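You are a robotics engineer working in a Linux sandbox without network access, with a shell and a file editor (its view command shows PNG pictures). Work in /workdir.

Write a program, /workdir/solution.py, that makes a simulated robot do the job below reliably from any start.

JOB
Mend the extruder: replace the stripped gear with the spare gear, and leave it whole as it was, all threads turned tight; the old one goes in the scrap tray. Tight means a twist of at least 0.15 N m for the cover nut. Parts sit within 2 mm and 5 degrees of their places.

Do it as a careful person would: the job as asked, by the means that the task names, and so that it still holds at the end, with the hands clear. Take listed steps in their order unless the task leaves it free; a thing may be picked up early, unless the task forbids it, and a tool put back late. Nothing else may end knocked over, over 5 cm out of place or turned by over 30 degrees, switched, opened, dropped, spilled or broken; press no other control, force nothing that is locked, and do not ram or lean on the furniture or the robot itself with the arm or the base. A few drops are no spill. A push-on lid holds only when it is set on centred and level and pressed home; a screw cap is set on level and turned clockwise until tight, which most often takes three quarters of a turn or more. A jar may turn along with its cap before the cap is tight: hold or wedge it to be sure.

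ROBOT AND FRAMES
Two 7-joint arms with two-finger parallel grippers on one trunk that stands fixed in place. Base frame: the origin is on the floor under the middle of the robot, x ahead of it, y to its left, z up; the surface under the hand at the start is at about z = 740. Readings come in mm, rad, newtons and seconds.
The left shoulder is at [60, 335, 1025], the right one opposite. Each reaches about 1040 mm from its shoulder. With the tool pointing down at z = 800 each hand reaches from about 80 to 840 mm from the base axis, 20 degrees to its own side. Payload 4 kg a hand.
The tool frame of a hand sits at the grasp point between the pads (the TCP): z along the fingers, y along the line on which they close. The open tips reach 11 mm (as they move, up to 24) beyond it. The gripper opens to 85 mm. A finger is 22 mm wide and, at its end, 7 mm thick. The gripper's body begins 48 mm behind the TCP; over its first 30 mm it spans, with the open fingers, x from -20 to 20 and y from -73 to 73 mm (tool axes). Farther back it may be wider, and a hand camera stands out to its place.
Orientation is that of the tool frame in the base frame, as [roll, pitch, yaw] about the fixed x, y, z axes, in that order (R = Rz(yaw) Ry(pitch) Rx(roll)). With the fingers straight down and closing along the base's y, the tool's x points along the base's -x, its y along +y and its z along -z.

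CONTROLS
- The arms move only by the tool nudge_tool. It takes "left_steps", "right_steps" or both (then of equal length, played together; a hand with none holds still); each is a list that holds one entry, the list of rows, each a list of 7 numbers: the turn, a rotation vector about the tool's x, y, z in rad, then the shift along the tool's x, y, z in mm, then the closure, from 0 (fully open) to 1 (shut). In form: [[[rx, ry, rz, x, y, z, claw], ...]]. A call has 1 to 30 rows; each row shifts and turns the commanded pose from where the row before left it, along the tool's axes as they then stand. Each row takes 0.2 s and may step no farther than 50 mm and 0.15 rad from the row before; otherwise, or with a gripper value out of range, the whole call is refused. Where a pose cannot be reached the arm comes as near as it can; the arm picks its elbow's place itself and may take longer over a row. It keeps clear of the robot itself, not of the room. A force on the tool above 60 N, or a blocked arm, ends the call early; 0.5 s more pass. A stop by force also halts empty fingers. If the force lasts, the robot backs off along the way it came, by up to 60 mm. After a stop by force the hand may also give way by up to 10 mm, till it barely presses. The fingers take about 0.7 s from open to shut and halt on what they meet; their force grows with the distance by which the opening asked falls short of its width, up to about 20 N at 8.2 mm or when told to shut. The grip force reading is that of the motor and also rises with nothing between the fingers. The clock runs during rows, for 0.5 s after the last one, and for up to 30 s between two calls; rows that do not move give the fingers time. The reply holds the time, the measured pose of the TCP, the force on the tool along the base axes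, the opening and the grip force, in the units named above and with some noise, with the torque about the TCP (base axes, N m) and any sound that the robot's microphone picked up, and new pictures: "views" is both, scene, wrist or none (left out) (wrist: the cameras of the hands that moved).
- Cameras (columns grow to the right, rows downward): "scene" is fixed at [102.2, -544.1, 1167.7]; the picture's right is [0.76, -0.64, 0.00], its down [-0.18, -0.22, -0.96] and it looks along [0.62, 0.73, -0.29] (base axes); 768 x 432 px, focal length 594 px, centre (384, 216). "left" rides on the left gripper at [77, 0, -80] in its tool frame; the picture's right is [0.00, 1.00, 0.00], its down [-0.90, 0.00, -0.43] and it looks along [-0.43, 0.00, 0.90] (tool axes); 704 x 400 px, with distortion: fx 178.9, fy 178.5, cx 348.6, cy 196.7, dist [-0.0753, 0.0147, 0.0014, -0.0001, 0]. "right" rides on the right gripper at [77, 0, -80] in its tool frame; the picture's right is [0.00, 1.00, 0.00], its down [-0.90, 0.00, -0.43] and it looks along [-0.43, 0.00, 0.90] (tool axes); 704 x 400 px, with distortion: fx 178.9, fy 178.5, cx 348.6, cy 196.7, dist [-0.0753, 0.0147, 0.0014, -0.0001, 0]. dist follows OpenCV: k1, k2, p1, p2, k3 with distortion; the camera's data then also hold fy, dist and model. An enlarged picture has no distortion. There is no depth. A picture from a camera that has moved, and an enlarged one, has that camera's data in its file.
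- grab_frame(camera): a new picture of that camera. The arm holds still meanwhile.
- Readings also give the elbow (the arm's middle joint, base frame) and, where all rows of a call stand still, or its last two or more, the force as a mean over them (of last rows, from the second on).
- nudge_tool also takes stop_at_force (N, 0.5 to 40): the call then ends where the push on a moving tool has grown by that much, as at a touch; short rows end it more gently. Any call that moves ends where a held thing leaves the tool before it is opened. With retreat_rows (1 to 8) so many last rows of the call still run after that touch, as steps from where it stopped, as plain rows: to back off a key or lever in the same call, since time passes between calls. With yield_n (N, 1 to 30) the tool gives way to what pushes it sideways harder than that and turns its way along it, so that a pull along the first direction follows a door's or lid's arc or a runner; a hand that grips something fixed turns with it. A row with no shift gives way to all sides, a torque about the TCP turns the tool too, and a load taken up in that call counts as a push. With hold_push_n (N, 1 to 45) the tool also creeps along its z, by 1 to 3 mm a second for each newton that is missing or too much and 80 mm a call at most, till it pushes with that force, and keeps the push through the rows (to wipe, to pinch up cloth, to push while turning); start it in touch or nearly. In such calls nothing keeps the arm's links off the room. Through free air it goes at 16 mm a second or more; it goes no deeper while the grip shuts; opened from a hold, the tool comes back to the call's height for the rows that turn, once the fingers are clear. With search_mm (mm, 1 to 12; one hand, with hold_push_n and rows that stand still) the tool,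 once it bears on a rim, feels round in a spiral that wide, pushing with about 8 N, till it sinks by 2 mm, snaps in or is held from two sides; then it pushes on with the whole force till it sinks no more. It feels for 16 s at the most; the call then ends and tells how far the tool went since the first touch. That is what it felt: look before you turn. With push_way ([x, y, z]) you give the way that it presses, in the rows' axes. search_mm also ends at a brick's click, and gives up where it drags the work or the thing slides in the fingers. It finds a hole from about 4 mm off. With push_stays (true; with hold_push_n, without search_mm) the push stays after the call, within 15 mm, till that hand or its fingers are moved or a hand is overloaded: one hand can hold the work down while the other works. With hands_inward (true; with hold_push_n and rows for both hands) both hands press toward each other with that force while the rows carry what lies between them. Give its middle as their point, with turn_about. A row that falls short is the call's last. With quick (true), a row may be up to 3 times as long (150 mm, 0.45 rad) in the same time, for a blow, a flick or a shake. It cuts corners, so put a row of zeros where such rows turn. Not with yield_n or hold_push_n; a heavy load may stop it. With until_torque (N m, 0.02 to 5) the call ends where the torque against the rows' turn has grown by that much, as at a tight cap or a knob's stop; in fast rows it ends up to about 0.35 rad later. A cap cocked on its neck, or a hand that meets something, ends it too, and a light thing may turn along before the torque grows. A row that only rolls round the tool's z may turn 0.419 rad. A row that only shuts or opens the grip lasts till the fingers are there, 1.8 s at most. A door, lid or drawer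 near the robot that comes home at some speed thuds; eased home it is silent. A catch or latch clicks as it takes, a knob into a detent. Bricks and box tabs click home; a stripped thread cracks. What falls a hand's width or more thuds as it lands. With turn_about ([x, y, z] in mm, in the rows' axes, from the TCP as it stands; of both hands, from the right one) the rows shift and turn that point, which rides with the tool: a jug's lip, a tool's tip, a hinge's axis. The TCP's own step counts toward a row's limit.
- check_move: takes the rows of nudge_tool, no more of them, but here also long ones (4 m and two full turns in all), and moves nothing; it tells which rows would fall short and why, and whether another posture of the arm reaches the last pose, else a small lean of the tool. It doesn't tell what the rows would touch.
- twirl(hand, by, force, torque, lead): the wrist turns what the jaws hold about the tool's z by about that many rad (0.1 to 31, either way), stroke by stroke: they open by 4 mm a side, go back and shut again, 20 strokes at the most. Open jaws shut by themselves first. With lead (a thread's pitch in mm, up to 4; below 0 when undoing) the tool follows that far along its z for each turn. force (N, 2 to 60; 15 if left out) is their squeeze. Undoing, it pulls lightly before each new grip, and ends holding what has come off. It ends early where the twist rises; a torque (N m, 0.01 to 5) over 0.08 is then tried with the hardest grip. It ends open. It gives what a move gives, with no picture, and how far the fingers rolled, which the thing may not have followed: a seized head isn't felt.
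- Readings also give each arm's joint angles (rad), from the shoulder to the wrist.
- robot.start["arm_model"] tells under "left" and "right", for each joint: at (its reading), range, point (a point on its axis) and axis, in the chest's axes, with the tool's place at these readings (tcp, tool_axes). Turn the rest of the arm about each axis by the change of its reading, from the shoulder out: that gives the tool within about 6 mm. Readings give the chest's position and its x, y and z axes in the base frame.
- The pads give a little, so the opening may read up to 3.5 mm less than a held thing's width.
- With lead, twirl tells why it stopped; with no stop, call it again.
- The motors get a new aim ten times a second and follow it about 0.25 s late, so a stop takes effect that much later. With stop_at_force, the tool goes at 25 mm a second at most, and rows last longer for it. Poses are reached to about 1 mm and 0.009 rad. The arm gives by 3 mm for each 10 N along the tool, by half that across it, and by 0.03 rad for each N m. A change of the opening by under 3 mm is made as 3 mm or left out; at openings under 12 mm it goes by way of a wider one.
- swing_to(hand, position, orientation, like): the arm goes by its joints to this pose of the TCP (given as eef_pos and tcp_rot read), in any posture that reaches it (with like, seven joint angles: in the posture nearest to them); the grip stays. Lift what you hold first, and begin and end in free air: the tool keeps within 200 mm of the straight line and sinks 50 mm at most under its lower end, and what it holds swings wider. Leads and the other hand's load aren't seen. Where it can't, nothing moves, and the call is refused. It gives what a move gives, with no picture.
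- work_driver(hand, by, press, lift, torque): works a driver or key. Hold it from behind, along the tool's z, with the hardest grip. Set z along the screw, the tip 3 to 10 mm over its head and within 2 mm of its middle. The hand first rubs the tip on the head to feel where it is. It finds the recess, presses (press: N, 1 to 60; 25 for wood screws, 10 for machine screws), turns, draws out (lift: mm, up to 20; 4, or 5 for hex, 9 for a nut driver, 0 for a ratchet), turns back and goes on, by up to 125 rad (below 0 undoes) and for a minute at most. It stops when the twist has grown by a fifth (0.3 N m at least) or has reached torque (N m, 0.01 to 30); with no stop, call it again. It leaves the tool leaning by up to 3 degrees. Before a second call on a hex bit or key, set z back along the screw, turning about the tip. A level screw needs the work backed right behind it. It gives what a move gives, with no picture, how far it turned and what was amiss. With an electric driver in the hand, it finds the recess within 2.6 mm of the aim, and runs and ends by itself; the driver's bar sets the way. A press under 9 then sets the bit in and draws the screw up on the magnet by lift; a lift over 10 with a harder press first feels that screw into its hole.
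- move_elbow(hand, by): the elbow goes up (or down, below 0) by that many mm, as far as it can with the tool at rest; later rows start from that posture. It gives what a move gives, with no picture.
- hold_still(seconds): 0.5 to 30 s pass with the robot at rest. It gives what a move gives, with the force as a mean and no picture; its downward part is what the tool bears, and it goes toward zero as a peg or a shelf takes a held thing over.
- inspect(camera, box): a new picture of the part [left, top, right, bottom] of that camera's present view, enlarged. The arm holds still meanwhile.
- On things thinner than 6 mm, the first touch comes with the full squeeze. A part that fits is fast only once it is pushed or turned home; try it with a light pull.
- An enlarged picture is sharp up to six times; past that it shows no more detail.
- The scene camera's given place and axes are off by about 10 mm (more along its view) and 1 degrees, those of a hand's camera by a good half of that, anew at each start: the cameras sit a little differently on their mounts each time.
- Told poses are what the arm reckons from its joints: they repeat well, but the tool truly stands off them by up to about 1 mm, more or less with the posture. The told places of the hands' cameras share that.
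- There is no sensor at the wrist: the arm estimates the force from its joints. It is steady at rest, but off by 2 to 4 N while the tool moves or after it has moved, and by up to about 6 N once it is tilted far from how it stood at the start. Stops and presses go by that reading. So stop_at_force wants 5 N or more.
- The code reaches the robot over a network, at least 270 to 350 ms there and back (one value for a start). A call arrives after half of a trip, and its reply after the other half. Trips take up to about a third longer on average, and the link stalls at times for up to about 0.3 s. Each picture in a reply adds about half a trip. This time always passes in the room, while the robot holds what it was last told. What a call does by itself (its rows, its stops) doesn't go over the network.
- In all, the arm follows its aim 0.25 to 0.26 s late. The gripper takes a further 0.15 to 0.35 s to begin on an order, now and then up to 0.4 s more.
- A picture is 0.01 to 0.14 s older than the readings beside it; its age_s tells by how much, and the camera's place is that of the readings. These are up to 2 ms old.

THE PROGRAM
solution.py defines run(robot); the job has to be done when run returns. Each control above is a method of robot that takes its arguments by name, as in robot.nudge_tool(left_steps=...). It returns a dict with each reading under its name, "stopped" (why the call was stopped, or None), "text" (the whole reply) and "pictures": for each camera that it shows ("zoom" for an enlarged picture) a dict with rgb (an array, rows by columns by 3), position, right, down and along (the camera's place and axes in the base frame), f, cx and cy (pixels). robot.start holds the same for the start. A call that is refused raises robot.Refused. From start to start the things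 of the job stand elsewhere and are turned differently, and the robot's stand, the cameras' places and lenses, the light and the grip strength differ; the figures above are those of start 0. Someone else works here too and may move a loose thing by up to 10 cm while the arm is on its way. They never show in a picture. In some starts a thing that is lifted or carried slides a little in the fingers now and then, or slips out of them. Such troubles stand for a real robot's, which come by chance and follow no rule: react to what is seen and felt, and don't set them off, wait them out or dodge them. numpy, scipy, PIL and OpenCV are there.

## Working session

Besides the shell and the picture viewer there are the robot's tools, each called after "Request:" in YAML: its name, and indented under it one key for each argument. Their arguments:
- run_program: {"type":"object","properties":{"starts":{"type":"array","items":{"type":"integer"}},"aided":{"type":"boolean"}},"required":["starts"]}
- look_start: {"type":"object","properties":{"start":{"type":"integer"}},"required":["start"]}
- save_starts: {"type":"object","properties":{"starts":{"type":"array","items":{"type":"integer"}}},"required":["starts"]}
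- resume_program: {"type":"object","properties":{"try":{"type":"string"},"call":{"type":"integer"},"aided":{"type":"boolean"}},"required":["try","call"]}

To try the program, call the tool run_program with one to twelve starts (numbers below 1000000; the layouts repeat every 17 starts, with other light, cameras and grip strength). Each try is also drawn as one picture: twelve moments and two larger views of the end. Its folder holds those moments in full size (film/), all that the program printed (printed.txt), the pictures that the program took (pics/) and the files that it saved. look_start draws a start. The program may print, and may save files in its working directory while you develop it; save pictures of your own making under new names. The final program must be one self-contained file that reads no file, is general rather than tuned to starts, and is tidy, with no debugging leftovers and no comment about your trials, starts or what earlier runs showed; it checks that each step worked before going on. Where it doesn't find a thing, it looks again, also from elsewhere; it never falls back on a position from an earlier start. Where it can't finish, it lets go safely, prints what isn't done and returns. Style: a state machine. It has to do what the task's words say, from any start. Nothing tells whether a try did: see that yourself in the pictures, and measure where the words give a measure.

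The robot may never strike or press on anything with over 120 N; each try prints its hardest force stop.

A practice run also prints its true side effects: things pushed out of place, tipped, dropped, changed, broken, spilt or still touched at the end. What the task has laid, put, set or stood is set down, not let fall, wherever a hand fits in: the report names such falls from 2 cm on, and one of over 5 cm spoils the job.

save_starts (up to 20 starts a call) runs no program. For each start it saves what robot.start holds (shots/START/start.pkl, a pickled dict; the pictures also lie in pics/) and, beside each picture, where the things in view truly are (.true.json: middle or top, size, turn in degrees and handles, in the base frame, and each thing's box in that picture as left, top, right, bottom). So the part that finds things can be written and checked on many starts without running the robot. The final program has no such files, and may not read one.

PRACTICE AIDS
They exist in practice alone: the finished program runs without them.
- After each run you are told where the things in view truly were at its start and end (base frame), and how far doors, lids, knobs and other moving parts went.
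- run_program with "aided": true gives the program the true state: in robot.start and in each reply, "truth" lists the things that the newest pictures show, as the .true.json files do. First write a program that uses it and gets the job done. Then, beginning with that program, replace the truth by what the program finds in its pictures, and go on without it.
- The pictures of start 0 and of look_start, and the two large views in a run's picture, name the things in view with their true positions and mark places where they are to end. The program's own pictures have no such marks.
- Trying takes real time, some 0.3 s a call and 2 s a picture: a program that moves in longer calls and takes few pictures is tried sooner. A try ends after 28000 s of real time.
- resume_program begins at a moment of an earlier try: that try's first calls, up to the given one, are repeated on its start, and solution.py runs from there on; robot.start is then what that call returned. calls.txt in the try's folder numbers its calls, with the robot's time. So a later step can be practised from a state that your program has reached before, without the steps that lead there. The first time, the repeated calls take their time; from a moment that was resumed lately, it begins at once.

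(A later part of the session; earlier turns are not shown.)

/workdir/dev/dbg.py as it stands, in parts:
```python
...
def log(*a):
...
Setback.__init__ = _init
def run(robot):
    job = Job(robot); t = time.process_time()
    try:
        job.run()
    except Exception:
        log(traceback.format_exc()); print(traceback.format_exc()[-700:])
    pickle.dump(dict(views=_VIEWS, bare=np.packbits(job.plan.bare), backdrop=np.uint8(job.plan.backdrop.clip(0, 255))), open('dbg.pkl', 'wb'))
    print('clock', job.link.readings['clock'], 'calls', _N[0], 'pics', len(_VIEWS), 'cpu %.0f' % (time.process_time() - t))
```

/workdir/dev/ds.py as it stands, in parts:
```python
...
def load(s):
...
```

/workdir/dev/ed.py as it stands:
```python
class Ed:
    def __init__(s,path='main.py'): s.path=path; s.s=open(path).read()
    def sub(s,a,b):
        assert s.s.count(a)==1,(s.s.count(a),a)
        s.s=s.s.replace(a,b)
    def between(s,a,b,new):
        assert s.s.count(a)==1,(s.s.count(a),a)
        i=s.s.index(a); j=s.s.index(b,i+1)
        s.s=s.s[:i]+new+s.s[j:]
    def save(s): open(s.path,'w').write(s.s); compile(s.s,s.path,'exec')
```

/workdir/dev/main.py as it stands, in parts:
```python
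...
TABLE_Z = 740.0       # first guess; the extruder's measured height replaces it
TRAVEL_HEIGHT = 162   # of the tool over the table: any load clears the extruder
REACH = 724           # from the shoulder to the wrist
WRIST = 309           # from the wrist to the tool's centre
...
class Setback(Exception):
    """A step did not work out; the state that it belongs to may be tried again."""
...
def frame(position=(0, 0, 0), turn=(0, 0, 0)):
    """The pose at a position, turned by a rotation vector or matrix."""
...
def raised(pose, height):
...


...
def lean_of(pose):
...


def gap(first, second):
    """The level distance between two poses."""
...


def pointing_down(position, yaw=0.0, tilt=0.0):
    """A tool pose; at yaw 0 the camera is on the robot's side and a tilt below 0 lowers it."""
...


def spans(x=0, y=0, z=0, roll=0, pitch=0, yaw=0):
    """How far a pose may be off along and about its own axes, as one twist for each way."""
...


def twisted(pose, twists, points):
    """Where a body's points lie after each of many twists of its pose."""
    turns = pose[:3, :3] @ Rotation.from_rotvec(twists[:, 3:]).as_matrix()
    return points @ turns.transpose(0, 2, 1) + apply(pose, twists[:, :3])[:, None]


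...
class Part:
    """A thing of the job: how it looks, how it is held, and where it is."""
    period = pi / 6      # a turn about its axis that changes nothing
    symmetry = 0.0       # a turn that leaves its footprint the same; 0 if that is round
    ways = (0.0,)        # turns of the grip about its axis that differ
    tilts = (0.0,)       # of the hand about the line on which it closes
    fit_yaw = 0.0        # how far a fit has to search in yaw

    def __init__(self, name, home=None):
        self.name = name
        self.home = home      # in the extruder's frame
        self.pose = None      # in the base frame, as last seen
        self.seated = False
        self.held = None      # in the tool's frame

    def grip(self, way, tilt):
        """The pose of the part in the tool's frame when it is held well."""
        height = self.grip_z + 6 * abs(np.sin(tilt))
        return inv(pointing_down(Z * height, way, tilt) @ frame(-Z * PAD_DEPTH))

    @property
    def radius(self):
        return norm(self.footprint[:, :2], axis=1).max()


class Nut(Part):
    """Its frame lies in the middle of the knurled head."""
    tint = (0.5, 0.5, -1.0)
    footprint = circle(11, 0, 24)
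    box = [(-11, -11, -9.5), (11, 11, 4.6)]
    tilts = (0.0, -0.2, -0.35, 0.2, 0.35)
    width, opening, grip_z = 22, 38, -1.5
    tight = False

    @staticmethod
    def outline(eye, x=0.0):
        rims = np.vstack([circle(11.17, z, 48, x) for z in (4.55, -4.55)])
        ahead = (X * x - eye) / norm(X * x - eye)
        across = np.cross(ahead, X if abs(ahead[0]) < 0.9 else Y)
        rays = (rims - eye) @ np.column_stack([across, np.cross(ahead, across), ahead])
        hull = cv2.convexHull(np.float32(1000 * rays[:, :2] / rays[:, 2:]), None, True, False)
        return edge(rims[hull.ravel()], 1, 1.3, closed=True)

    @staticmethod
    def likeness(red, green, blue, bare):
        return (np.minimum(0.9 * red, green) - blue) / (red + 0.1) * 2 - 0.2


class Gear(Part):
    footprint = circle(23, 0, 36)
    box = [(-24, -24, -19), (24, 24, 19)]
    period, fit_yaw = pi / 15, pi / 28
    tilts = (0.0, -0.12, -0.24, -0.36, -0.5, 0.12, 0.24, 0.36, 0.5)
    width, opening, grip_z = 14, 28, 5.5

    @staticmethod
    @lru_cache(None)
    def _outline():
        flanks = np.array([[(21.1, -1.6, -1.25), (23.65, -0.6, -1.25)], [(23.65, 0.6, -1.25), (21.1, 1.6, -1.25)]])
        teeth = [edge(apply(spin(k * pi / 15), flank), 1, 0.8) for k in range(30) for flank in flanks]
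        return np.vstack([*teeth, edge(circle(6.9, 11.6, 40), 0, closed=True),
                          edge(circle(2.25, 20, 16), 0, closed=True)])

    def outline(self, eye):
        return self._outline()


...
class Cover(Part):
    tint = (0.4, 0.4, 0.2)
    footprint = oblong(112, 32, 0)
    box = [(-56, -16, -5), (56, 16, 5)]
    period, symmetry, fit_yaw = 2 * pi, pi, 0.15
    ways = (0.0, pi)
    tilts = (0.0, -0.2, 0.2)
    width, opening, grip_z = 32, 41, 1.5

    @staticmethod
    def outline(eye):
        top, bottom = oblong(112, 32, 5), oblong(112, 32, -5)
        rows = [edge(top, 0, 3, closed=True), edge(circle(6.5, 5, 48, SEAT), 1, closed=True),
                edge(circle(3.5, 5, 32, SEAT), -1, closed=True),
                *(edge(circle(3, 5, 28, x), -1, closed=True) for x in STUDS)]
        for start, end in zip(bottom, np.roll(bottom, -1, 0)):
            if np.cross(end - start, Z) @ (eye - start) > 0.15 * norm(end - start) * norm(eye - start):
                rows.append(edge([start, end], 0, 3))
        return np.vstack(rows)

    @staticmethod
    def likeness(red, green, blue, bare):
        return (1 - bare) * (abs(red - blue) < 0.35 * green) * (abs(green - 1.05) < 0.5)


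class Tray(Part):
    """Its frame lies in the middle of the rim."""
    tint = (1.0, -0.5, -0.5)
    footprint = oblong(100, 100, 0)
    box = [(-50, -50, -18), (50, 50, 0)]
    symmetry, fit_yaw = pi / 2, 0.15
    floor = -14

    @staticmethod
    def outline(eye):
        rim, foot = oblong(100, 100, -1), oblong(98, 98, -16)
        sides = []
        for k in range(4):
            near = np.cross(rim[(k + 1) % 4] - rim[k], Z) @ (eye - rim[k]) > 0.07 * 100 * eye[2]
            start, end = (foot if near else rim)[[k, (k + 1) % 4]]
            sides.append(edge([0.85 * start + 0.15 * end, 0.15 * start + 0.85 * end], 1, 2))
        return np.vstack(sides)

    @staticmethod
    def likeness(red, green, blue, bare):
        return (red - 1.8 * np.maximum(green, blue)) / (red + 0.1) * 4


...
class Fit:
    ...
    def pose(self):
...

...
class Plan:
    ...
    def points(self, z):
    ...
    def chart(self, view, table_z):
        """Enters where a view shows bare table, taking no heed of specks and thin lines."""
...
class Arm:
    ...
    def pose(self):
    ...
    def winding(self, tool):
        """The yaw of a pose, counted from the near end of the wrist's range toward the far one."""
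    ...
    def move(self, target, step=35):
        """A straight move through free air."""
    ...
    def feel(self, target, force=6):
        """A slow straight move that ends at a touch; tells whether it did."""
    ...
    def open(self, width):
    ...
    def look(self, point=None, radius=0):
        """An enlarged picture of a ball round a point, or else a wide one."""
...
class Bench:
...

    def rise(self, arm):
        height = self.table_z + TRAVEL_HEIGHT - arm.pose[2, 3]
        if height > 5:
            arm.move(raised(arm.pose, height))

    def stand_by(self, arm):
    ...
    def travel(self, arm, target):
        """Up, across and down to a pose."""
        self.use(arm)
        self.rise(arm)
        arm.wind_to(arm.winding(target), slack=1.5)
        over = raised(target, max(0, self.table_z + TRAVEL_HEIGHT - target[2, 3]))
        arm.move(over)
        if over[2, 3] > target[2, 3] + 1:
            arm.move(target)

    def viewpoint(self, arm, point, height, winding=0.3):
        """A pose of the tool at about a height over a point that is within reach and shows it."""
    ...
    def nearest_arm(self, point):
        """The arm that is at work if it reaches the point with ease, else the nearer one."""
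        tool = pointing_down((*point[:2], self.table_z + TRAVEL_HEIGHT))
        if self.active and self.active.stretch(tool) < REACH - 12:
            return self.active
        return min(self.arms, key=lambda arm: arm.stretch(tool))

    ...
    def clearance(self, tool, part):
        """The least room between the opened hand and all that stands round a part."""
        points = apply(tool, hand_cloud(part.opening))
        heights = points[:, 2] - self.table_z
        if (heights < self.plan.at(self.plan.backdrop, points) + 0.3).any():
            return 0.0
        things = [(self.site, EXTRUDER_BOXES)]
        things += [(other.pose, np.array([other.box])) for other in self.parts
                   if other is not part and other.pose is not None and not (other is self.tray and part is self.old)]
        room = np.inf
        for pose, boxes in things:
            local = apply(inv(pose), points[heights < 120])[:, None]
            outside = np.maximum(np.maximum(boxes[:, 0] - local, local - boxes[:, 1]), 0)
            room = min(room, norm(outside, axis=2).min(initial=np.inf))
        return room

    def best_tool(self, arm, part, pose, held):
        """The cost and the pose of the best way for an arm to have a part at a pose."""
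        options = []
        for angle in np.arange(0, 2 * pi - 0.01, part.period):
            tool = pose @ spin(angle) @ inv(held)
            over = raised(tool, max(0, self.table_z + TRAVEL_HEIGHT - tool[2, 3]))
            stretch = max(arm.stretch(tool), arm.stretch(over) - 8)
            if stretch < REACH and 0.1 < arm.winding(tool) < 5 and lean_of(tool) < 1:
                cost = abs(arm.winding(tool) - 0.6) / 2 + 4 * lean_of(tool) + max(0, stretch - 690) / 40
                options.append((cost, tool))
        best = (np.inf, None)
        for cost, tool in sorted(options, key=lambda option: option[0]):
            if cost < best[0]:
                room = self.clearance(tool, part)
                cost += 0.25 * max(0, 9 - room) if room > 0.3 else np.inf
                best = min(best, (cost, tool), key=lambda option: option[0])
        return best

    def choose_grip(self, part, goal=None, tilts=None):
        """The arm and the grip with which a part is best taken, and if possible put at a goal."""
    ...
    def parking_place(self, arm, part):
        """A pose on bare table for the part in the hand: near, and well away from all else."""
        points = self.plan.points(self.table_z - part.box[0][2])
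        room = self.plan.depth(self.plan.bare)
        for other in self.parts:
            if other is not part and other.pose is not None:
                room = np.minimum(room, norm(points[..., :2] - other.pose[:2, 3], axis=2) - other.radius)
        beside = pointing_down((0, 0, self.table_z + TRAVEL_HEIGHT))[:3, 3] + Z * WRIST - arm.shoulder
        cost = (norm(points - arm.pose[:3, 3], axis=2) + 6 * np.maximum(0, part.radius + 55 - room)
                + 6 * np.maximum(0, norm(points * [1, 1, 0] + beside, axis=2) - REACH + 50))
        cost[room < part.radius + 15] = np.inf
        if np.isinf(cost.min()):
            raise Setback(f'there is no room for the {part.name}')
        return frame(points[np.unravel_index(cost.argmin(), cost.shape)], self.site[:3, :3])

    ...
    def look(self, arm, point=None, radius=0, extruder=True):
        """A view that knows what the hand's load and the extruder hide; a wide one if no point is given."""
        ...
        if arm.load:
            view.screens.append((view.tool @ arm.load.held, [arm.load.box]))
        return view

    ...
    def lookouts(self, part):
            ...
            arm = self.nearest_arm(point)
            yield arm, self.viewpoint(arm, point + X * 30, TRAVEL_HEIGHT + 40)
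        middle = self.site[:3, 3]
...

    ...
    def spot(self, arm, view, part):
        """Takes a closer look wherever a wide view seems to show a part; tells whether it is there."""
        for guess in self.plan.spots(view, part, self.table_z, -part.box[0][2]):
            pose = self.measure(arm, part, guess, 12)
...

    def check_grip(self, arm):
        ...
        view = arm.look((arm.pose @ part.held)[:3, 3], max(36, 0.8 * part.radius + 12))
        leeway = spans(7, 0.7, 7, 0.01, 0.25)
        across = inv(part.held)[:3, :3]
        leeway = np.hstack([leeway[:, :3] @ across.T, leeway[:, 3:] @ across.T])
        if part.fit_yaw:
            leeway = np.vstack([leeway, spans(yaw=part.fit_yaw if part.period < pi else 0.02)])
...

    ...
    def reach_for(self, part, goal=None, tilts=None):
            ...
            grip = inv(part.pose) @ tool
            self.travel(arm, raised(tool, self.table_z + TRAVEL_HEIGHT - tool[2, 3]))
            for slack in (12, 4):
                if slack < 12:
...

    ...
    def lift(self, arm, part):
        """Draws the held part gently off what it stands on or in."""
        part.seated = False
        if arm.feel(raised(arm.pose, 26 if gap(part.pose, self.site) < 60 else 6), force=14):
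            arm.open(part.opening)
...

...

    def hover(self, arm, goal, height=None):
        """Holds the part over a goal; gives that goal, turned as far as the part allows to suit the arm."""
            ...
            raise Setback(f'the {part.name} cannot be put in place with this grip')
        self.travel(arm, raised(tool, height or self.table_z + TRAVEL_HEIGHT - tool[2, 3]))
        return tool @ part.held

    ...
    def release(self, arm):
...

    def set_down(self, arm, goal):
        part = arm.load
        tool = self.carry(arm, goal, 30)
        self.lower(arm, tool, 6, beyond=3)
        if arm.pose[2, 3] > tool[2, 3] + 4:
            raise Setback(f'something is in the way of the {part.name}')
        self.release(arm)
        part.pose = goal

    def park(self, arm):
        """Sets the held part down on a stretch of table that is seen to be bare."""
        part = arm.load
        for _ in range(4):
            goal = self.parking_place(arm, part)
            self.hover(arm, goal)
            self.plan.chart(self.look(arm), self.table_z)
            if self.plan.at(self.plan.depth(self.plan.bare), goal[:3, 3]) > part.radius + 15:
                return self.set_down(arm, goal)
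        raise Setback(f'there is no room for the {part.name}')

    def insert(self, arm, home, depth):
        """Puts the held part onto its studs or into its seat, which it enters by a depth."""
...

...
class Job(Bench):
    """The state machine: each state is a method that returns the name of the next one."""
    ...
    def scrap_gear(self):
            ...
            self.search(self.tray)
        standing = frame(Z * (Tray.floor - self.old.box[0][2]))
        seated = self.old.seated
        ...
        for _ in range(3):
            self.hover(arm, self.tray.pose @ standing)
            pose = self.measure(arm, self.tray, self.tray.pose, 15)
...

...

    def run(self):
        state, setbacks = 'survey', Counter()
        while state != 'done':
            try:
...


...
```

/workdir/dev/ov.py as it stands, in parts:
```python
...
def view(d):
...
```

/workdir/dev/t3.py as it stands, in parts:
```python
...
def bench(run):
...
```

```bash
cd /workdir/dev && python3 - <<'EOF'
from ed import Ed
e=Ed()
e.sub("TRAVEL_HEIGHT = 162   # of the tool over the table: any load clears the extruder","HEADROOM = 120        # what is this high over the table clears the extruder")
e.sub("    box = [(-11, -11, -9.5), (11, 11, 4.6)]\n","    boxes = np.array([[(-11, -11, -9.5), (11, 11, 4.6)]])\n    stand = 9.5\n")
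e.sub("    box = [(-24, -24, -19), (24, 24, 19)]\n","    boxes = np.array([[(-24, -24, -10), (24, 24, -1)], [(-7, -7, -19), (7, 7, 19)]])\n    stand = 19\n")
e.sub("    box = [(-56, -16, -5), (56, 16, 5)]\n","    boxes = np.array([[(-56, -16, -5), (56, 16, 5)]])\n    stand = 5\n")
e.sub("    box = [(-50, -50, -18), (50, 50, 0)]\n","    boxes = np.array([[(-50, -50, -18), (50, 50, 0)]])\n    stand = 18\n")
e.sub("things += [(other.pose, np.array([other.box])) for other in self.parts","things += [(other.pose, other.boxes) for other in self.parts")
e.sub("""    def rise(self, arm):
        height = self.table_z + TRAVEL_HEIGHT - arm.pose[2, 3]
        if height > 5:
            arm.move(raised(arm.pose, height))
""","""    def aloft(self, tool, part=None, held=None):
        \"\"\"A pose of the tool, raised until the fingers and their load clear everything.\"\"\"
        lowest = tool[2, 3] - 24
        if part:
            lowest = min(lowest, part.bottom(tool @ held))
        return raised(tool, max(0, self.table_z + HEADROOM - lowest))

    def rise(self, arm):
        over = self.aloft(arm.pose, arm.load, arm.load and arm.load.held)
        if over[2, 3] > arm.pose[2, 3] + 3:
            arm.move(over)
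""")
e.sub("""        over = raised(target, max(0, self.table_z + TRAVEL_HEIGHT - target[2, 3]))
        arm.move(over)
""","""        over = self.aloft(target, arm.load, arm.load and arm.load.held)
        arm.move(over)
""")
e.sub("tool = pointing_down((*point[:2], self.table_z + TRAVEL_HEIGHT))","tool = self.aloft(pointing_down(point))")
e.sub("""            over = raised(tool, max(0, self.table_z + TRAVEL_HEIGHT - tool[2, 3]))
            stretch = max(arm.stretch(tool), arm.stretch(over) - 8)
""","""            stretch = max(arm.stretch(tool), arm.stretch(self.aloft(tool, part, held)) - 8)
""")
e.sub("points = self.plan.points(self.table_z - part.box[0][2])","points = self.plan.points(self.table_z + part.stand)")
e.sub("beside = pointing_down((0, 0, self.table_z + TRAVEL_HEIGHT))[:3, 3] + Z * WRIST - arm.shoulder","beside = Z * (self.table_z + HEADROOM + 40 + WRIST) - arm.shoulder")
e.sub("[arm.load.box]))","arm.load.boxes))")
e.sub("self.viewpoint(arm, point + X * 30, TRAVEL_HEIGHT + 40)","self.viewpoint(arm, point + X * 30, 200)")
e.sub("self.table_z, -part.box[0][2]):","self.table_z, part.stand):")
e.sub("self.travel(arm, raised(tool, self.table_z + TRAVEL_HEIGHT - tool[2, 3]))\n            for slack","self.travel(arm, self.aloft(raised(tool, 36)))\n            for slack")
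e.sub("self.travel(arm, raised(tool, height or self.table_z + TRAVEL_HEIGHT - tool[2, 3]))","self.travel(arm, raised(tool, height))")
e.sub("def hover(self, arm, goal, height=None):","def hover(self, arm, goal, height):")
e.sub("standing = frame(Z * (Tray.floor - self.old.box[0][2]))","standing = frame(Z * (Tray.floor + self.old.stand))")
e.sub("self.hover(arm, self.tray.pose @ standing)","self.hover(arm, self.tray.pose @ standing, 42)")
e.sub("""    @property
    def radius(self):""","""    def bottom(self, pose):
        \"\"\"The height of its lowest point at a pose.\"\"\"
        return pose[2, 3] + (self.boxes * pose[2, :3]).min(1).sum(1).min()

    @property
    def radius(self):""")
e.between("    def set_down(self","    def insert(self",'''    def set_down(self, arm, goal):
        part = arm.load
        if gap(arm.pose @ part.held, goal) > 20:
            goal = self.hover(arm, goal, 14)
        else:
            goal = frame(goal[:3, 3], (arm.pose @ part.held)[:3, :3])
            arm.move(raised(goal @ inv(part.held), 14), step=20)
        tool = goal @ inv(part.held)
        arm.feel(raised(tool, -4))
        if arm.pose[2, 3] > tool[2, 3] + 9:
            raise Setback(f'something is in the way of the {part.name}')
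        self.release(arm)
        part.pose = goal

    def park(self, arm):
        self.set_down(arm, self.parking_place(arm, arm.load))

''')
e.sub("""        part.seated = False
        if arm.feel(raised(arm.pose, 26""","""        self.plan.chart(self.look(arm), self.table_z)
        part.seated = False
        if arm.feel(raised(arm.pose, 26""")
e.sub("""        leeway = spans(7, 0.7, 7, 0.01, 0.25)
        across = inv(part.held)[:3, :3]
        leeway = np.hstack([leeway[:, :3] @ across.T, leeway[:, 3:] @ across.T])
""","""        leeway = np.vstack([turned(spans(0.5, 0.7, 0, 0.01, part.sway), inv(part.held)),
                            turned(spans(z=8), inv(view.tool @ part.held))])
""")
e.sub("def twisted(pose","""def turned(twists, pose):
    \"\"\"Twists as they read in the frame in which their own has a pose.\"\"\"
    return twists @ np.kron(np.eye(2), pose[:3, :3].T)


def twisted(pose""")
e.sub("    fit_yaw = 0.0        # how far a fit has to search in yaw\n","    fit_yaw = 0.0        # how far a fit has to search in yaw\n    sway = 0.15          # how far it may swing between the pads\n")
e.sub("    width, opening, grip_z = 22, 38, -1.5\n","    width, opening, grip_z = 22, 38, -1.5\n    sway = 0.02\n")
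e.save()
e=Ed('dbg.py')
e.sub("def run(robot):\n    job = Job(robot); t = time.process_time()\n","""CKPT = None
def _checkpoint(job, name):
    fn = getattr(Job, name)
    def state():
        robot, rd = job.link.robot, job.link.readings
        job.link.robot = job.link.readings = None
        pickle.dump((name, {k: v for k, v in job.__dict__.items() if not callable(v)}), open('ck_%03d_%s.pkl' % (_N[0], name), 'wb'))
        job.link.robot, job.link.readings = robot, rd
        log('=== STATE', name, 'call', _N[0])
        return fn(job)
    setattr(job, name, state)
def run(robot):
    t = time.process_time()
    job = Job(robot)
    for name in ('survey', 'unscrew', 'lift_cover', 'scrap_gear', 'fit_gear', 'fit_cover', 'screw_on', 'check'):
        pass
""")
e.save()
EOF
cat > t4.py <<'EOF'
from t3 import *
for r in ('016_start0','016_start1','016_start2','016_start3','016_start4','016_start6','016_start7','016_start8','016_start12','016_start16'):
    b,D=bench(r); T={t['name']:t for d in D['views'] for t in d['truth'] if 'centre' in t}
    for p in (b.cover,b.old): p.pose=b.site@p.home; p.seated=True
    b.spare.pose=frame(T['spare gear']['centre']); b.tray.pose=frame(np.array(T['scrap tray']['centre'])+Z*9,Z*np.radians(T['scrap tray']['yaw']))
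    out=[]
    def show(part,goal=None):
        try: arm,tool,held=b.choose_grip(part,goal)
        except Setback as s: out.append(str(s)); return
        g='' if goal is None else '/%.1f'%b.best_tool(arm,part,goal,held)[0]
        out.append('%s w%.1f l%.2f c%.1f%s'%(arm.name[0],arm.winding(tool),lean_of(tool),b.clearance(tool,part),g))
    show(b.cover); b.cover.pose=None
    show(b.old,b.tray.pose@frame(Z*5)); b.old.pose=None
    show(b.spare,b.site@b.spare.home)
    print(r,' | '.join(out))
EOF
python3 t4.py
```

```text
016_start0 r w1.6 l0.00 c0.8 | l w1.2 l0.00 c3.0/0.0 | r w0.6 l0.00 c10.5/2.2
016_start1 r w1.6 l0.00 c0.8 | l w1.2 l0.00 c3.0/0.0 | r w0.6 l0.00 c23.0/2.2
016_start2 r w1.6 l0.00 c0.8 | r w0.7 l0.12 c1.6/1.3 | r w0.6 l0.00 c10.2/2.2
016_start3 r w1.6 l0.00 c0.8 | l w2.2 l0.24 c0.6/1.2 | r w0.8 l0.00 c14.0/2.2
016_start4 r w1.6 l0.00 c0.8 | l w0.7 l0.24 c3.4/1.0 | r w0.2 l0.24 c57.7/3.4
016_start6 r w1.6 l0.00 c0.8 | l w1.2 l0.00 c3.0/0.0 | r w1.7 l0.00 c10.1/2.2
016_start7 r w1.6 l0.00 c0.8 | l w1.2 l0.00 c3.0/0.0 | l w0.6 l0.00 c107.2/1.8
016_start8 l w1.6 l0.00 c0.8 | l w1.2 l0.00 c3.0/0.0 | l w0.4 l0.12 c5.3/2.4
016_start12 r w1.6 l0.00 c0.8 | l w2.2 l0.24 c0.6/1.2 | r w0.6 l0.00 c59.4/2.2
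016_start16 r w1.6 l0.00 c0.8 | l w1.2 l0.00 c3.0/0.0 | l w0.6 l0.00 c170.6/1.8
```

```bash
cd /workdir/dev && python3 - <<'EOF'
from ed import Ed
e=Ed('dbg.py')
i=e.s.index("CKPT = None")
e.s=e.s[:i]+'''CKPT = None
_SNAPS = {}
def _snap(job, name):
    plain = lambda o, skip=(): {k: v for k, v in o.__dict__.items() if k not in skip}
    ix = lambda p: None if p is None else job.parts.index(p)
    return pickle.dumps(dict(state=name, n=_N[0], site=job.site, table_z=job.table_z, active=job.active and job.active.name,
        bare=np.packbits(job.plan.bare), backdrop=np.uint8(job.plan.backdrop.clip(0, 255)), parts=[plain(p) for p in job.parts],
        arms=[dict(claw=a.claw, site=a.site, mount=a.mount, load=ix(a.load), lens={k: v for k, v in a.lens.items() if k != 'rgb'}) for a in job.arms]))
def _restore(robot, snap):
    import types
    s = pickle.loads(snap); start = dict(robot.start)
    start['pictures'] = {n: dict(a['lens'], rgb=np.zeros((400, 704, 3), np.uint8)) for n, a in zip(('left', 'right'), s['arms'])}
    if 'left_eef_pos' not in start: start.update(robot.hold_still(seconds=0.5), pictures=start['pictures'])
    job = Job(types.SimpleNamespace(start=start)); job.link.robot = robot
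    job.site, job.table_z = s['site'], s['table_z']
    job.plan.bare = np.unpackbits(s['bare'])[:job.plan.bare.size].reshape(job.plan.SHAPE) > 0; job.plan.backdrop = s['backdrop'].astype(float)
    for p, d in zip(job.parts, s['parts']): p.__dict__.update(d)
    for a, d in zip(job.arms, s['arms']):
        a.claw, a.site, a.mount, a.load = d['claw'], d['site'], d['mount'], None if d['load'] is None else job.parts[d['load']]
        if a.name == s['active']: job.active = a
    _N[0] = s['n']
    return job, s['state']
def _watch(job, name):
    fn = getattr(job, name)
    def state():
        _SNAPS[_N[0]] = _snap(job, name); log('=== STATE', name, 'after call', _N[0])
        return fn()
    setattr(job, name, state)
def experiment(job, state):
    job.run(state)
def run(robot):
    t = time.process_time()
    if CKPT:
        import base64, zlib
        job, state = _restore(robot, zlib.decompress(base64.b64decode(CKPT)))
    else:
        job, state = Job(robot), 'survey'
    for name in ('survey', 'unscrew', 'lift_cover', 'scrap_gear', 'fit_gear', 'fit_cover', 'screw_on', 'check'):
        _watch(job, name)
    try:
        experiment(job, state)
    except Exception:
        log(traceback.format_exc()); print(traceback.format_exc()[-700:])
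    _SNAPS[_N[0]] = _snap(job, 'end')
    pickle.dump(dict(views=_VIEWS, snaps=_SNAPS, bare=np.packbits(job.plan.bare), backdrop=np.uint8(job.plan.backdrop.clip(0, 255))), open('dbg.pkl', 'wb'))
    print('clock', job.link.readings['clock'], 'calls', _N[0], 'pics', len(_VIEWS), 'cpu %.0f' % (time.process_time() - t))
'''
e.save()
e=Ed()
e.sub("""    def run(self):
        state, setbacks = 'survey', Counter()
""","""    def run(self, state='survey'):
        setbacks = Counter()
""")
e.save()
EOF
cat > mk.sh <<'EOF'
#!/bin/sh
# usage: mk.sh [experiment.py|-] [run call]
cd /workdir; cat dev/main.py dev/dbg.py > solution.py
[ -n "$1" ] && [ "$1" != "-" ] && cat dev/$1 >> solution.py
[ -n "$2" ] && python3 -c "
import pickle,base64,zlib
s=pickle.load(open('runs/$2/dbg.pkl','rb'))['snaps'][$3]
print('CKPT =',base64.b64encode(zlib.compress(s)))" >> solution.py
python3 -m py_compile solution.py; rm -rf __pycache__
EOF
./mk.sh; sed -n '/^    def reach_for/,/^    def let_go/p' main.py
```

```text
    def reach_for(self, part, goal=None, tilts=None):
        """Brings an open hand round a part, seeing on the way that it is still there."""
        for _ in range(4):
            if part.pose is None:
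                self.search(part)
            arm, tool, held = self.choose_grip(part, goal, tilts)
            self.use(arm)
            self.rise(arm)
            arm.open(part.opening)
            grip = inv(part.pose) @ tool
            self.travel(arm, self.aloft(raised(tool, 36)))
            for slack in (12, 4):
                if slack < 12:
                    arm.move(raised(tool, 36))
                pose = self.measure(arm, part, part.pose, slack)
                if pose is None or abs(wrapped(yaw_of(pose) - yaw_of(part.pose))) > 0.5:
                    break
                part.pose, tool = pose, pose @ grip
            else:
                self.lower(arm, tool, 22)
                if arm.pose[2, 3] > tool[2, 3] + 2.5:
                    raise Setback(f'the hand met something on its way to the {part.name}')
                part.held = inv(arm.pose) @ part.pose
                return arm
            if pose is not None:
                part.pose = pose
            elif not part.seated:
                self.search(part)
        raise Setback(f'the {part.name} could not be measured')

    def lower(self, arm, tool, free, beyond=0.0):
        """Lowers the hand to a pose, lining up until the height at which it may first touch."""
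        for height in (free + 4, free + 1.5):
            arm.move(raised(tool, height), step=8)
        if free > 10:
            arm.feel(raised(tool, 3))
        for _ in range(2):
            if not arm.feel(raised(tool, -beyond)) or arm.pose[2, 3] < tool[2, 3] + 1:
                break

    def grasp(self, arm, part):
        arm.shut()
        if abs(arm.reading('width') - part.width) > 3:
            arm.open(part.opening)
            raise Setback(f'the fingers did not close on the {part.name}')
        arm.load = part

    def lift(self, arm, part):
        """Draws the held part gently off what it stands on or in."""
        self.plan.chart(self.look(arm), self.table_z)
        part.seated = False
        if arm.feel(raised(arm.pose, 26 if gap(part.pose, self.site) < 60 else 6), force=14):
            arm.open(part.opening)
            part.seated = gap(part.pose, self.site) < 60
            raise Setback(f'the {part.name} does not come free')
        self.rise(arm)

    def take(self, part, goal=None):
        arm = self.reach_for(part, goal)
        self.grasp(arm, part)
        self.lift(arm, part)
        return arm

    def hover(self, arm, goal, height):
        """Holds the part over a goal; gives that goal, turned as far as the part allows to suit the arm."""
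        part = arm.load
        tool = self.best_tool(arm, part, goal, part.held)[1]
        if tool is None:
            raise Setback(f'the {part.name} cannot be put in place with this grip')
        self.travel(arm, raised(tool, height))
        return tool @ part.held

    def carry(self, arm, goal, height):
        """Brings the part near its goal and looks how it is held; gives the tool's pose at the goal."""
        goal = self.hover(arm, goal, height)
        self.check_grip(arm)
        return goal @ inv(arm.load.held)

    def release(self, arm):
        part = arm.load
        part.pose = arm.pose @ part.held
        arm.open(part.opening)
        arm.move(raised(arm.pose, 30), step=10)

    def set_down(self, arm, goal):
        part = arm.load
        if gap(arm.pose @ part.held, goal) > 20:
            goal = self.hover(arm, goal, 14)
        else:
            goal = frame(goal[:3, 3], (arm.pose @ part.held)[:3, :3])
            arm.move(raised(goal @ inv(part.held), 14), step=20)
        tool = goal @ inv(part.held)
        arm.feel(raised(tool, -4))
        if arm.pose[2, 3] > tool[2, 3] + 9:
            raise Setback(f'something is in the way of the {part.name}')
        self.release(arm)
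        part.pose = goal

    def park(self, arm):
        self.set_down(arm, self.parking_place(arm, arm.load))

    def insert(self, arm, home, depth):
        """Puts the held part onto its studs or into its seat, which it enters by a depth."""
        part = arm.load
        for _ in range(3):
            tool = self.carry(arm, arm.site @ home, depth + 12)
            self.lower(arm, tool, depth + 1, beyond=2)
            if arm.pose[2, 3] > tool[2, 3] + 1.5:
                down = [float(value) for value in -arm.pose[2, :3]]
                arm.play([np.zeros(6)] * 5, hold_push_n=8, search_mm=3, push_way=down)
            if arm.pose[2, 3] < tool[2, 3] + 1.5:
                self.release(arm)
                part.pose, part.seated = self.site @ home, True
                return
            arm.feel(raised(tool, depth + 12), force=14)
        raise Setback(f'the {part.name} does not go home')

    def let_go(self):
```

Request:
run_program:
  starts: [0,3,4,7,8]
  aided: true

```text
start 0: the program ran to its end; ended at 1271 s after 350 calls; force stops 0; side effects: none; picture: runs/017_start0/film.png
truly, at the start (base frame, mm): spare gear middle [706.0, -97.0, 759.0], turned -147.0 degrees; extruder cover middle [631.0, 23.0, 825.0], turned -90.0 degrees; cover nut middle [631.0, 68.0, 837.0], turned -90.0 degrees; cover nut middle [631.0, -22.0, 837.0], turned -90.0 degrees; stripped gear middle [631.0, 13.0, 808.0], turned -84.0 degrees; scrap tray top [594.0, 160.0, 744.0], turned -10.0 degrees; yellow fuse middle [605.0, -274.0, 756.0], turned -90.0 degrees; blue motor driver middle [657.0, -274.0, 759.0], turned -90.0 degrees; wireless module middle [605.0, -364.0, 754.0], turned -90.0 degrees; gold motor driver middle [657.0, -319.0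, 759.0], turned -90.0 degrees; scrap tray middle [594.0, 160.0, 749.0], turned 170.0 degrees; blue motor driver middle [657.0, -364.0, 759.0], turned -90.0 degrees
truly, at the end (base frame, mm): spare gear middle [631.0, 13.0, 808.0], turned 132.0 degrees; extruder cover middle [632.0, 23.0, 825.0], turned -90.0 degrees; cover nut middle [631.0, 69.0, 837.0], turned 61.0 degrees; cover nut middle [631.0, -21.0, 837.0], turned -109.0 degrees; stripped gear middle [594.0, 160.0, 763.0], turned -112.0 degrees; scrap tray top [594.0, 160.0, 744.0], turned -10.0 degrees; yellow fuse middle [605.0, -274.0, 756.0], turned -90.0 degrees; wireless module middle [605.0, -364.0, 754.0], turned -90.0 degrees; scrap tray middle [594.0, 160.0, 749.0], turned 170.0 degrees; gold motor driver middle [657.0, -319.0, 759.0], turned -90.0 degrees; blue motor driver middle [657.0, -274.0, 759.0], turned -90.0 degrees; blue motor driver middle [657.0, -364.0, 759.0], turned -90.0 degrees; blue motor driver middle [657.0, -409.0, 759.0], turned -90.0 degrees
The extruder is mended.
clock 1270.9 calls 350 pics 57 cpu 13

start 3: the program ran to its end; ended at 1178 s after 341 calls; force stops 0; side effects: none; picture: runs/017_start3/film.png
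truly, at the start (base frame, mm): spare gear middle [665.0, 32.0, 759.0], turned -109.0 degrees; extruder cover middle [681.0, -76.0, 825.0], turned -90.0 degrees; cover nut middle [681.0, -31.0, 837.0], turned -90.0 degrees; cover nut middle [681.0, -121.0, 837.0], turned -90.0 degrees; stripped gear middle [681.0, -86.0, 808.0], turned -84.0 degrees; scrap tray top [681.0, 139.0, 744.0], turned 90.0 degrees; scrap tray middle [681.0, 139.0, 749.0], turned -90.0 degrees; yellow fuse middle [655.0, -374.0, 756.0], turned -90.0 degrees
truly, at the end (base frame, mm): spare gear middle [681.0, -86.0, 808.0], turned -180.0 degrees; extruder cover middle [681.0, -76.0, 825.0], turned -90.0 degrees; cover nut middle [681.0, -31.0, 837.0], turned 161.0 degrees; cover nut middle [681.0, -121.0, 837.0], turned -124.0 degrees; stripped gear middle [680.0, 139.0, 763.0], turned -156.0 degrees; scrap tray top [681.0, 139.0, 744.0], turned 90.0 degrees; scrap tray middle [681.0, 139.0, 749.0], turned -90.0 degrees; extruder leaflet middle [906.0, -101.0, 873.0], turned -109.0 degrees; yellow fuse middle [655.0, -374.0, 756.0], turned -90.0 degrees; blue motor driver middle [707.0, -374.0, 759.0], turned -90.0 degrees; red fuse middle [655.0, -419.0, 756.0], turned -90.0 degrees; gold motor driver middle [707.0, -419.0, 759.0], turned -90.0 degrees
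screw_on: the nut is not on its stud
screw_on: the cover nut does not come free
screw_on: the nut is not on its stud
screw_on: the cover nut does not come free
Not done: screw_on
clock 1178.2 calls 341 pics 62 cpu 14

start 4: the program ran to its end; ended at 1119 s after 492 calls; force stops 0; side effects: none; picture: runs/017_start4/film.png
truly, at the start (base frame, mm): spare gear middle [790.0, -192.0, 759.0], turned 173.0 degrees; extruder cover middle [681.0, -26.0, 825.0], turned -90.0 degrees; cover nut middle [681.0, 19.0, 837.0], turned -90.0 degrees; cover nut middle [681.0, -71.0, 837.0], turned -90.0 degrees; stripped gear middle [681.0, -36.0, 808.0], turned -84.0 degrees; scrap tray top [725.0, 103.0, 744.0], turned -64.0 degrees; scrap tray middle [725.0, 103.0, 749.0], turned 116.0 degrees
truly, at the end (base frame, mm): spare gear middle [820.0, -9.0, 759.0], turned -179.0 degrees; extruder cover middle [514.0, -31.0, 745.0], turned -90.0 degrees; cover nut middle [589.0, 80.0, 747.0], turned 89.0 degrees; cover nut middle [597.0, -139.0, 747.0], turned -90.0 degrees; stripped gear middle [725.0, 103.0, 763.0], turned -81.0 degrees; scrap tray top [725.0, 103.0, 744.0], turned -64.0 degrees; scrap tray middle [725.0, 103.0, 749.0], turned 116.0 degrees; extruder leaflet middle [972.0, 79.0, 873.0], turned -89.0 degrees; wireless module middle [655.0, -414.0, 754.0], turned -90.0 degrees; blue motor driver middle [707.0, -324.0, 759.0], turned -90.0 degrees; gold motor driver middle [707.0, -369.0, 759.0], turned -90.0 degrees; blue motor driver middle [707.0, -414.0, 759.0], turned -90.0 degrees; blue motor driver middle [707.0, -459.0, 759.0], turned -90.0 degrees
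fit_gear: the spare gear left the fingers
fit_gear: the spare gear is nowhere to be seen
fit_gear: the spare gear is nowhere to be seen
fit_gear: the spare gear is nowhere to be seen
Not done: fit_gear
clock 1118.9 calls 492 pics 164 cpu 55

start 7: the program ran to its end; ended at 1442 s after 435 calls; force stops 0; side effects: none; picture: runs/017_start7/film.png
truly, at the start (base frame, mm): spare gear middle [399.0, 96.0, 759.0], turned -85.0 degrees; extruder cover middle [581.0, 74.0, 825.0], turned -90.0 degrees; cover nut middle [581.0, 119.0, 837.0], turned -90.0 degrees; cover nut middle [581.0, 29.0, 837.0], turned -90.0 degrees; stripped gear middle [581.0, 64.0, 808.0], turned -84.0 degrees; scrap tray top [581.0, 289.0, 744.0], turned 90.0 degrees; scrap tray middle [581.0, 289.0, 749.0], turned -90.0 degrees; yellow fuse middle [555.0, -224.0, 756.0], turned -90.0 degrees; blue motor driver middle [607.0, -224.0, 759.0], turned -90.0 degrees; red fuse middle [555.0, -269.0, 756.0], turned -90.0 degrees; gold motor driver middle [607.0, -269.0, 759.0], turned -90.0 degrees; wireless module middle [555.0, -314.0, 754.0], turned -90.0 degrees; blue motor driver middle [607.0, -314.0, 759.0], turned -90.0 degrees; extruder leaflet middle [815.0, 203.0, 873.0], turned -94.0 degrees; blue motor driver middle [607.0, -359.0, 759.0], turned -90.0 degrees
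truly, at the end (base frame, mm): spare gear middle [581.0, 63.0, 808.0], turned -60.0 degrees; extruder cover middle [581.0, 73.0, 825.0], turned -90.0 degrees; cover nut middle [581.0, 119.0, 837.0], turned 50.0 degrees; cover nut middle [581.0, 29.0, 837.0], turned -115.0 degrees; stripped gear middle [581.0, 289.0, 763.0], turned -120.0 degrees; scrap tray top [581.0, 289.0, 744.0], turned 90.0 degrees; red fuse middle [555.0, -269.0, 756.0], turned -90.0 degrees; wireless module middle [555.0, -314.0, 754.0], turned -90.0 degrees; yellow fuse middle [555.0, -224.0, 756.0], turned -90.0 degrees; scrap tray middle [581.0, 289.0, 749.0], turned -90.0 degrees; blue motor driver middle [607.0, -314.0, 759.0], turned -90.0 degrees; gold motor driver middle [607.0, -269.0, 759.0], turned -90.0 degrees; blue motor driver middle [607.0, -359.0, 759.0], turned -90.0 degrees; blue motor driver middle [607.0, -224.0, 759.0], turned -90.0 degrees
screw_on: the nut does not get tight
screw_on: the nut does not get tight
The extruder is mended.
clock 1441.4 calls 435 pics 65 cpu 15

start 8: the program ran to its end; ended at 1162 s after 545 calls; force stops 0; side effects: none; picture: runs/017_start8/film.png
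truly, at the start (base frame, mm): spare gear middle [707.0, 11.0, 759.0], turned -39.0 degrees; extruder cover middle [631.0, -26.0, 825.0], turned -90.0 degrees; cover nut middle [631.0, 19.0, 837.0], turned -90.0 degrees; cover nut middle [631.0, -71.0, 837.0], turned -90.0 degrees; stripped gear middle [631.0, -36.0, 808.0], turned -84.0 degrees; scrap tray top [649.0, 112.0, 744.0], turned 92.0 degrees; yellow fuse middle [605.0, -324.0, 756.0], turned -90.0 degrees; scrap tray middle [649.0, 112.0, 749.0], turned -88.0 degrees; red fuse middle [605.0, -369.0, 756.0], turned -90.0 degrees; blue motor driver middle [657.0, -324.0, 759.0], turned -90.0 degrees; gold motor driver middle [657.0, -369.0, 759.0], turned -90.0 degrees; wireless module middle [605.0, -414.0, 754.0], turned -90.0 degrees
truly, at the end (base frame, mm): spare gear middle [723.0, -306.0, 759.0], turned -35.0 degrees; extruder cover middle [428.0, -69.0, 745.0], turned -90.0 degrees; cover nut middle [516.0, 36.0, 747.0], turned -89.0 degrees; cover nut middle [545.0, -138.0, 747.0], turned -90.0 degrees; stripped gear middle [648.0, 113.0, 763.0], turned -119.0 degrees; scrap tray top [649.0, 112.0, 744.0], turned 92.0 degrees; blue motor driver middle [657.0, -324.0, 759.0], turned -90.0 degrees; yellow fuse middle [605.0, -324.0, 756.0], turned -90.0 degrees; gold motor driver middle [657.0, -369.0, 759.0], turned -90.0 degrees; red fuse middle [605.0, -369.0, 756.0], turned -90.0 degrees; blue motor driver middle [657.0, -414.0, 759.0], turned -90.0 degrees; wireless module middle [605.0, -414.0, 754.0], turned -90.0 degrees; blue motor driver middle [657.0, -459.0, 759.0], turned -90.0 degrees; scrap tray middle [649.0, 112.0, 749.0], turned -88.0 degrees; extruder leaflet middle [866.0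, 49.0, 873.0], turned -94.0 degrees
fit_gear: the spare gear left the fingers
fit_gear: the spare gear is nowhere to be seen
fit_gear: the spare gear is nowhere to be seen
fit_gear: the spare gear is nowhere to be seen
Not done: fit_gear
clock 1161.7 calls 545 pics 194 cpu 62
```

```bash
cd /workdir; cat > dev/lg.sh <<'EOF'
#!/bin/sh
# lg.sh run from to
awk -v a="$2" -v b="$3" '/^[0-9]+ /{n=$1} n>=a&&n<=b' /workdir/runs/$1/log.txt | grep -v ">look \|^[0-9]* t[0-9]* . .*look  " | sed -e 's/ the force on the tool changed by as much as was asked.*/ TOUCH/' -e 's/; the commanded pose.*//' -e "s/{'stop_at_force': \([0-9]*\)}/f\1/" -e 's/ Tz/ T/' -e 's/, /,/g' -e 's/^\([0-9]* t[0-9]* .\) [a-z_]*>/\1 /' | cut -c1-${4:-190}
EOF
chmod +x dev/lg.sh; grep -h "STATE\|SETBACK" runs/017_start4/log.txt | head -9;  n=$(grep -m1 "STATE fit_gear" runs/017_start4/log.txt | awk '{print $NF}'); dev/lg.sh 017_start4 $n $((n+45))
```

```text
=== STATE survey after call 0
=== STATE unscrew after call 58
=== STATE unscrew after call 80
=== STATE unscrew after call 105
=== STATE lift_cover after call 105
=== STATE scrap_gear after call 128
=== STATE fit_gear after call 154
!!! SETBACK the spare gear left the fingers
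=== STATE fit_gear after call 173
154 t636 l scrap_gear>set_down>release>move  [721.4,100.5,814.7] y0.67 F [0.2,0.3,0.1] T 0.17 w 28.6 0.0  
=== STATE fit_gear after call 154
155 t637 l fit_gear>take>reach_for>use>stand_by>rise>move  [721.6,100.3,883.7] y0.67 F [0.8,0.3,1.4] T 0.24 w 28.6 0.0  
156 t641 l fit_gear>take>reach_for>use>stand_by>move  [391.0,301.0,1021.3] y0.50 F [0.2,-0.7,0.7] T 0.09 w 28.6 0.1  
157 t642 r fit_gear>take>reach_for>open  [390.4,-299.9,1018.9] y-0.50 F [-1.7,0.1,-0.9] T 0.02 w 27.9 0.0  
158 t645 r fit_gear>take>reach_for>travel>wind_to>roll  [390.5,-300.0,1018.9] y-2.63 F [-2.3,0.5,-0.3] T 0.02 w 27.9 0.0  
159 t649 r fit_gear>take>reach_for>travel>move  [788.1,-191.7,886.1] y-2.63 F [-1.1,0.7,-0.5] T -0.21 w 27.9 0.0  
      TRUTH stripped gear [725.0,103.0,763.0] yaw -81.0 tilt 0
   161 FIT measure spare gear q0.79 [ 789.5 -191.3  759.7] y-6.9 l0.0 moved [-0.1  0.3  0.6] err [-0.5  0.7  0.7] tyaw 173.0 ttilt 0.0
162 t652 r fit_gear>take>reach_for>move  [787.7,-192.5,819.6] y-2.63 F [-1.4,-0.3,-0.5] T -0.02 w 27.9 0.1  
   164 FIT measure spare gear q0.78 [ 789.8 -191.4  759.9] y-7.0 l0.0 moved [ 0.3 -0.2  0.2] err [-0.2  0.6  0.9] tyaw 173.0 ttilt 0.0
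165 t655 r fit_gear>take>reach_for>lower>move  [788.2,-191.5,809.4] y-2.63 F [-1.3,-0.8,-0.7] T 0.14 w 27.9 0.1  
166 t656 r fit_gear>take>reach_for>lower>move  [787.3,-193.3,808.2] y-2.63 F [-0.4,-0.6,-0.9] T 0.19 w 27.9 0.0  
167 t658 r fit_gear>take>reach_for>lower>feel f6 [787.4,-191.9,786.6] y-2.64 F [-0.8,-0.1,1.0] T 0.18 w 27.9 0.1  
168 t660 r fit_gear>take>reach_for>lower>feel f6 [788.9,-192.3,783.8] y-2.63 F [-2.4,-0.1,0.6] T 0.16 w 27.9 0.0  
169 t661 r fit_gear>take>grasp>shut  [788.9,-192.4,784.2] y-2.63 F [-2.1,0.0,0.8] T 0.16 w 13.6 37.7  
      TRUTH spare gear [790.0,-192.0,759.0] yaw 173.0 tilt 1
172 t664 r fit_gear>take>lift>feel f14 [788.4,-192.8,790.5] y-2.63 F [-1.3,1.2,-1.1] T -0.1 w 13.6 37.9  
173 t666 r fit_gear>take>lift>rise>move  [788.5,-193.7,901.9] y-2.63 F [-1.8,-0.4,1.2] T 0.03 w 0.0 29.3 stopped in row 4 (right hand): the held thing left the tool
!!! SETBACK the spare gear left the fingers
=== STATE fit_gear after call 173
174 t667 r fit_gear>take>reach_for>open  [788.6,-193.6,902.1] y-2.63 F [-1.2,-1.0,0.4] T -0.02 w 27.9 0.0  
175 t670 r fit_gear>take>reach_for>travel>wind_to>roll  [788.0,-193.7,901.9] y-0.54 F [-1.6,0.2,-0.4] T -0.09 w 27.9 0.1  
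176 t673 r fit_gear>take>reach_for>travel>move  [784.7,-189.2,938.8] y-0.54 F [-2.3,0.3,-0.5] T 0.06 w 27.9 0.0  
      TRUTH spare gear [793.0,-176.0,759.0] yaw -179.0 tilt 23
   178 FIT measure spare gear q0.00 [ 793.5 -196.7  878. ] y-4.2 l0.0 moved [ 4.1 -3.9  0. ] err [  0.5 -20.7 119. ] tyaw -179.0 ttilt 23.0
179 t677 r fit_gear>take>reach_for>search>travel>move  [790.6,-196.4,939.9] y-0.30 F [-1.8,-1.2,1.4] T 0.14 w 27.9 0.0  
      TRUTH spare gear [794.0,-175.0,759.0] yaw -179.0 tilt 23
   181 SPOTS spare gear [[792,-176],[890,-414],[888,-116]]
      TRUTH spare gear [794.0,-174.0,759.0] yaw -179.0 tilt 23
   183 FIT measure spare gear q0.31 [ 793.8 -177.3  759. ] y-1.9 l0.0 moved [ 1.8 -1.3 -0. ] err [-0.2 -3.3  0. ] tyaw -179.0 ttilt 23.0
      TRUTH spare gear [794.0,-173.0,759.0] yaw -179.0 tilt 23
   185 FIT measure spare gear q0.20 [ 895.2 -420.2  759.1] y-6.4 l0.0 moved [ 5.2 -6.2  0.1] err [ 101.2 -247.2    0.1] tyaw -179.0 ttilt 23.0
   187 FIT measure spare gear q0.07 [ 892.5 -109.2  759.1] y-5.6 l0.0 moved [4.5 6.8 0. ] err [98.5 63.8  0.1] tyaw -179.0 ttilt 23.0
188 t688 r fit_gear>take>reach_for>search>travel>move  [531.0,-136.4,1019.1] y-0.30 F [0.0,-0.2,-0.2] T 0.06 w 27.9 0.1  
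      TRUTH spare gear [794.0,-171.0,759.0] yaw -179.0 tilt 23
   190 SPOTS spare gear [[796,-184],[970,340]]
      TRUTH spare gear [794.0,-170.0,759.0] yaw -179.0 tilt 23
   192 FIT measure spare gear q0.54 [ 801.9 -171.6  759.1] y-3.5 l0.0 moved [ 5.9 12.4  0. ] err [ 7.9 -1.6  0.1] tyaw -179.0 ttilt 23.0
      TRUTH spare gear [795.0,-169.0,759.0] yaw -179.0 tilt 23
   194 FIT measure spare gear q0.08 [974.  330.6 759. ] y-2.9 l0.0 moved [ 4.  -9.4 -0.1] err [179.  499.6  -0. ] tyaw -179.0 ttilt 23.0
195 t697 r fit_gear>take>reach_for>search>travel>use>stand_by>move  [389.4,-299.9,1019.9] y-0.50 F [-0.7,1.3,0.5] T 0.03 w 27.9 0.1  
196 t699 l fit_gear>take>reach_for>search>travel>move  [531.0,84.2,1020.1] y0.30 F [0.3,-0.8,0.8] T 0.22 w 28.6 0.0  
      TRUTH spare gear [795.0,-167.0,759.0] yaw -179.0 tilt 23
   198 SPOTS spare gear [[882,-408],[792,-166],[888,-116],[512,2]]
      TRUTH spare gear [795.0,-165.0,759.0] yaw -179.0 tilt 23
   200 FIT measure spare gear q0.20 [ 891.7 -417.4  759.2] y5.1 l0.0 moved [ 9.7 -9.4  0.1] err [  96.7 -252.4    0.2] tyaw -179.0 ttilt 23.0
   202 FIT measure spare gear q0.30 [ 794.9 -167.   759.1] y-3.7 l0.0 moved [ 2.9 -1.   0.1] err [-0.1 -2.   0.1] tyaw -179.0 ttilt 23.0
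      TRUTH spare gear [795.0,-164.0,759.0] yaw -179.0 tilt 23
   204 FIT measure spare gear q0.10 [ 883.1 -109.   759. ] y4.3 l0.0 moved [-4.9  7.  -0.1] err [88.1 55.  -0. ] tyaw -179.0 ttilt 23.0
      TRUTH spare gear [796.0,-163.0,759.0] yaw -179.0 tilt 23
   206 FIT measure spare gear q0.09 [520.4   4.1 759.1] y-0.3 l0.0 moved [8.4 2.1 0. ] err [-275.6  167.1    0.1] tyaw -179.0 ttilt 23.0
```

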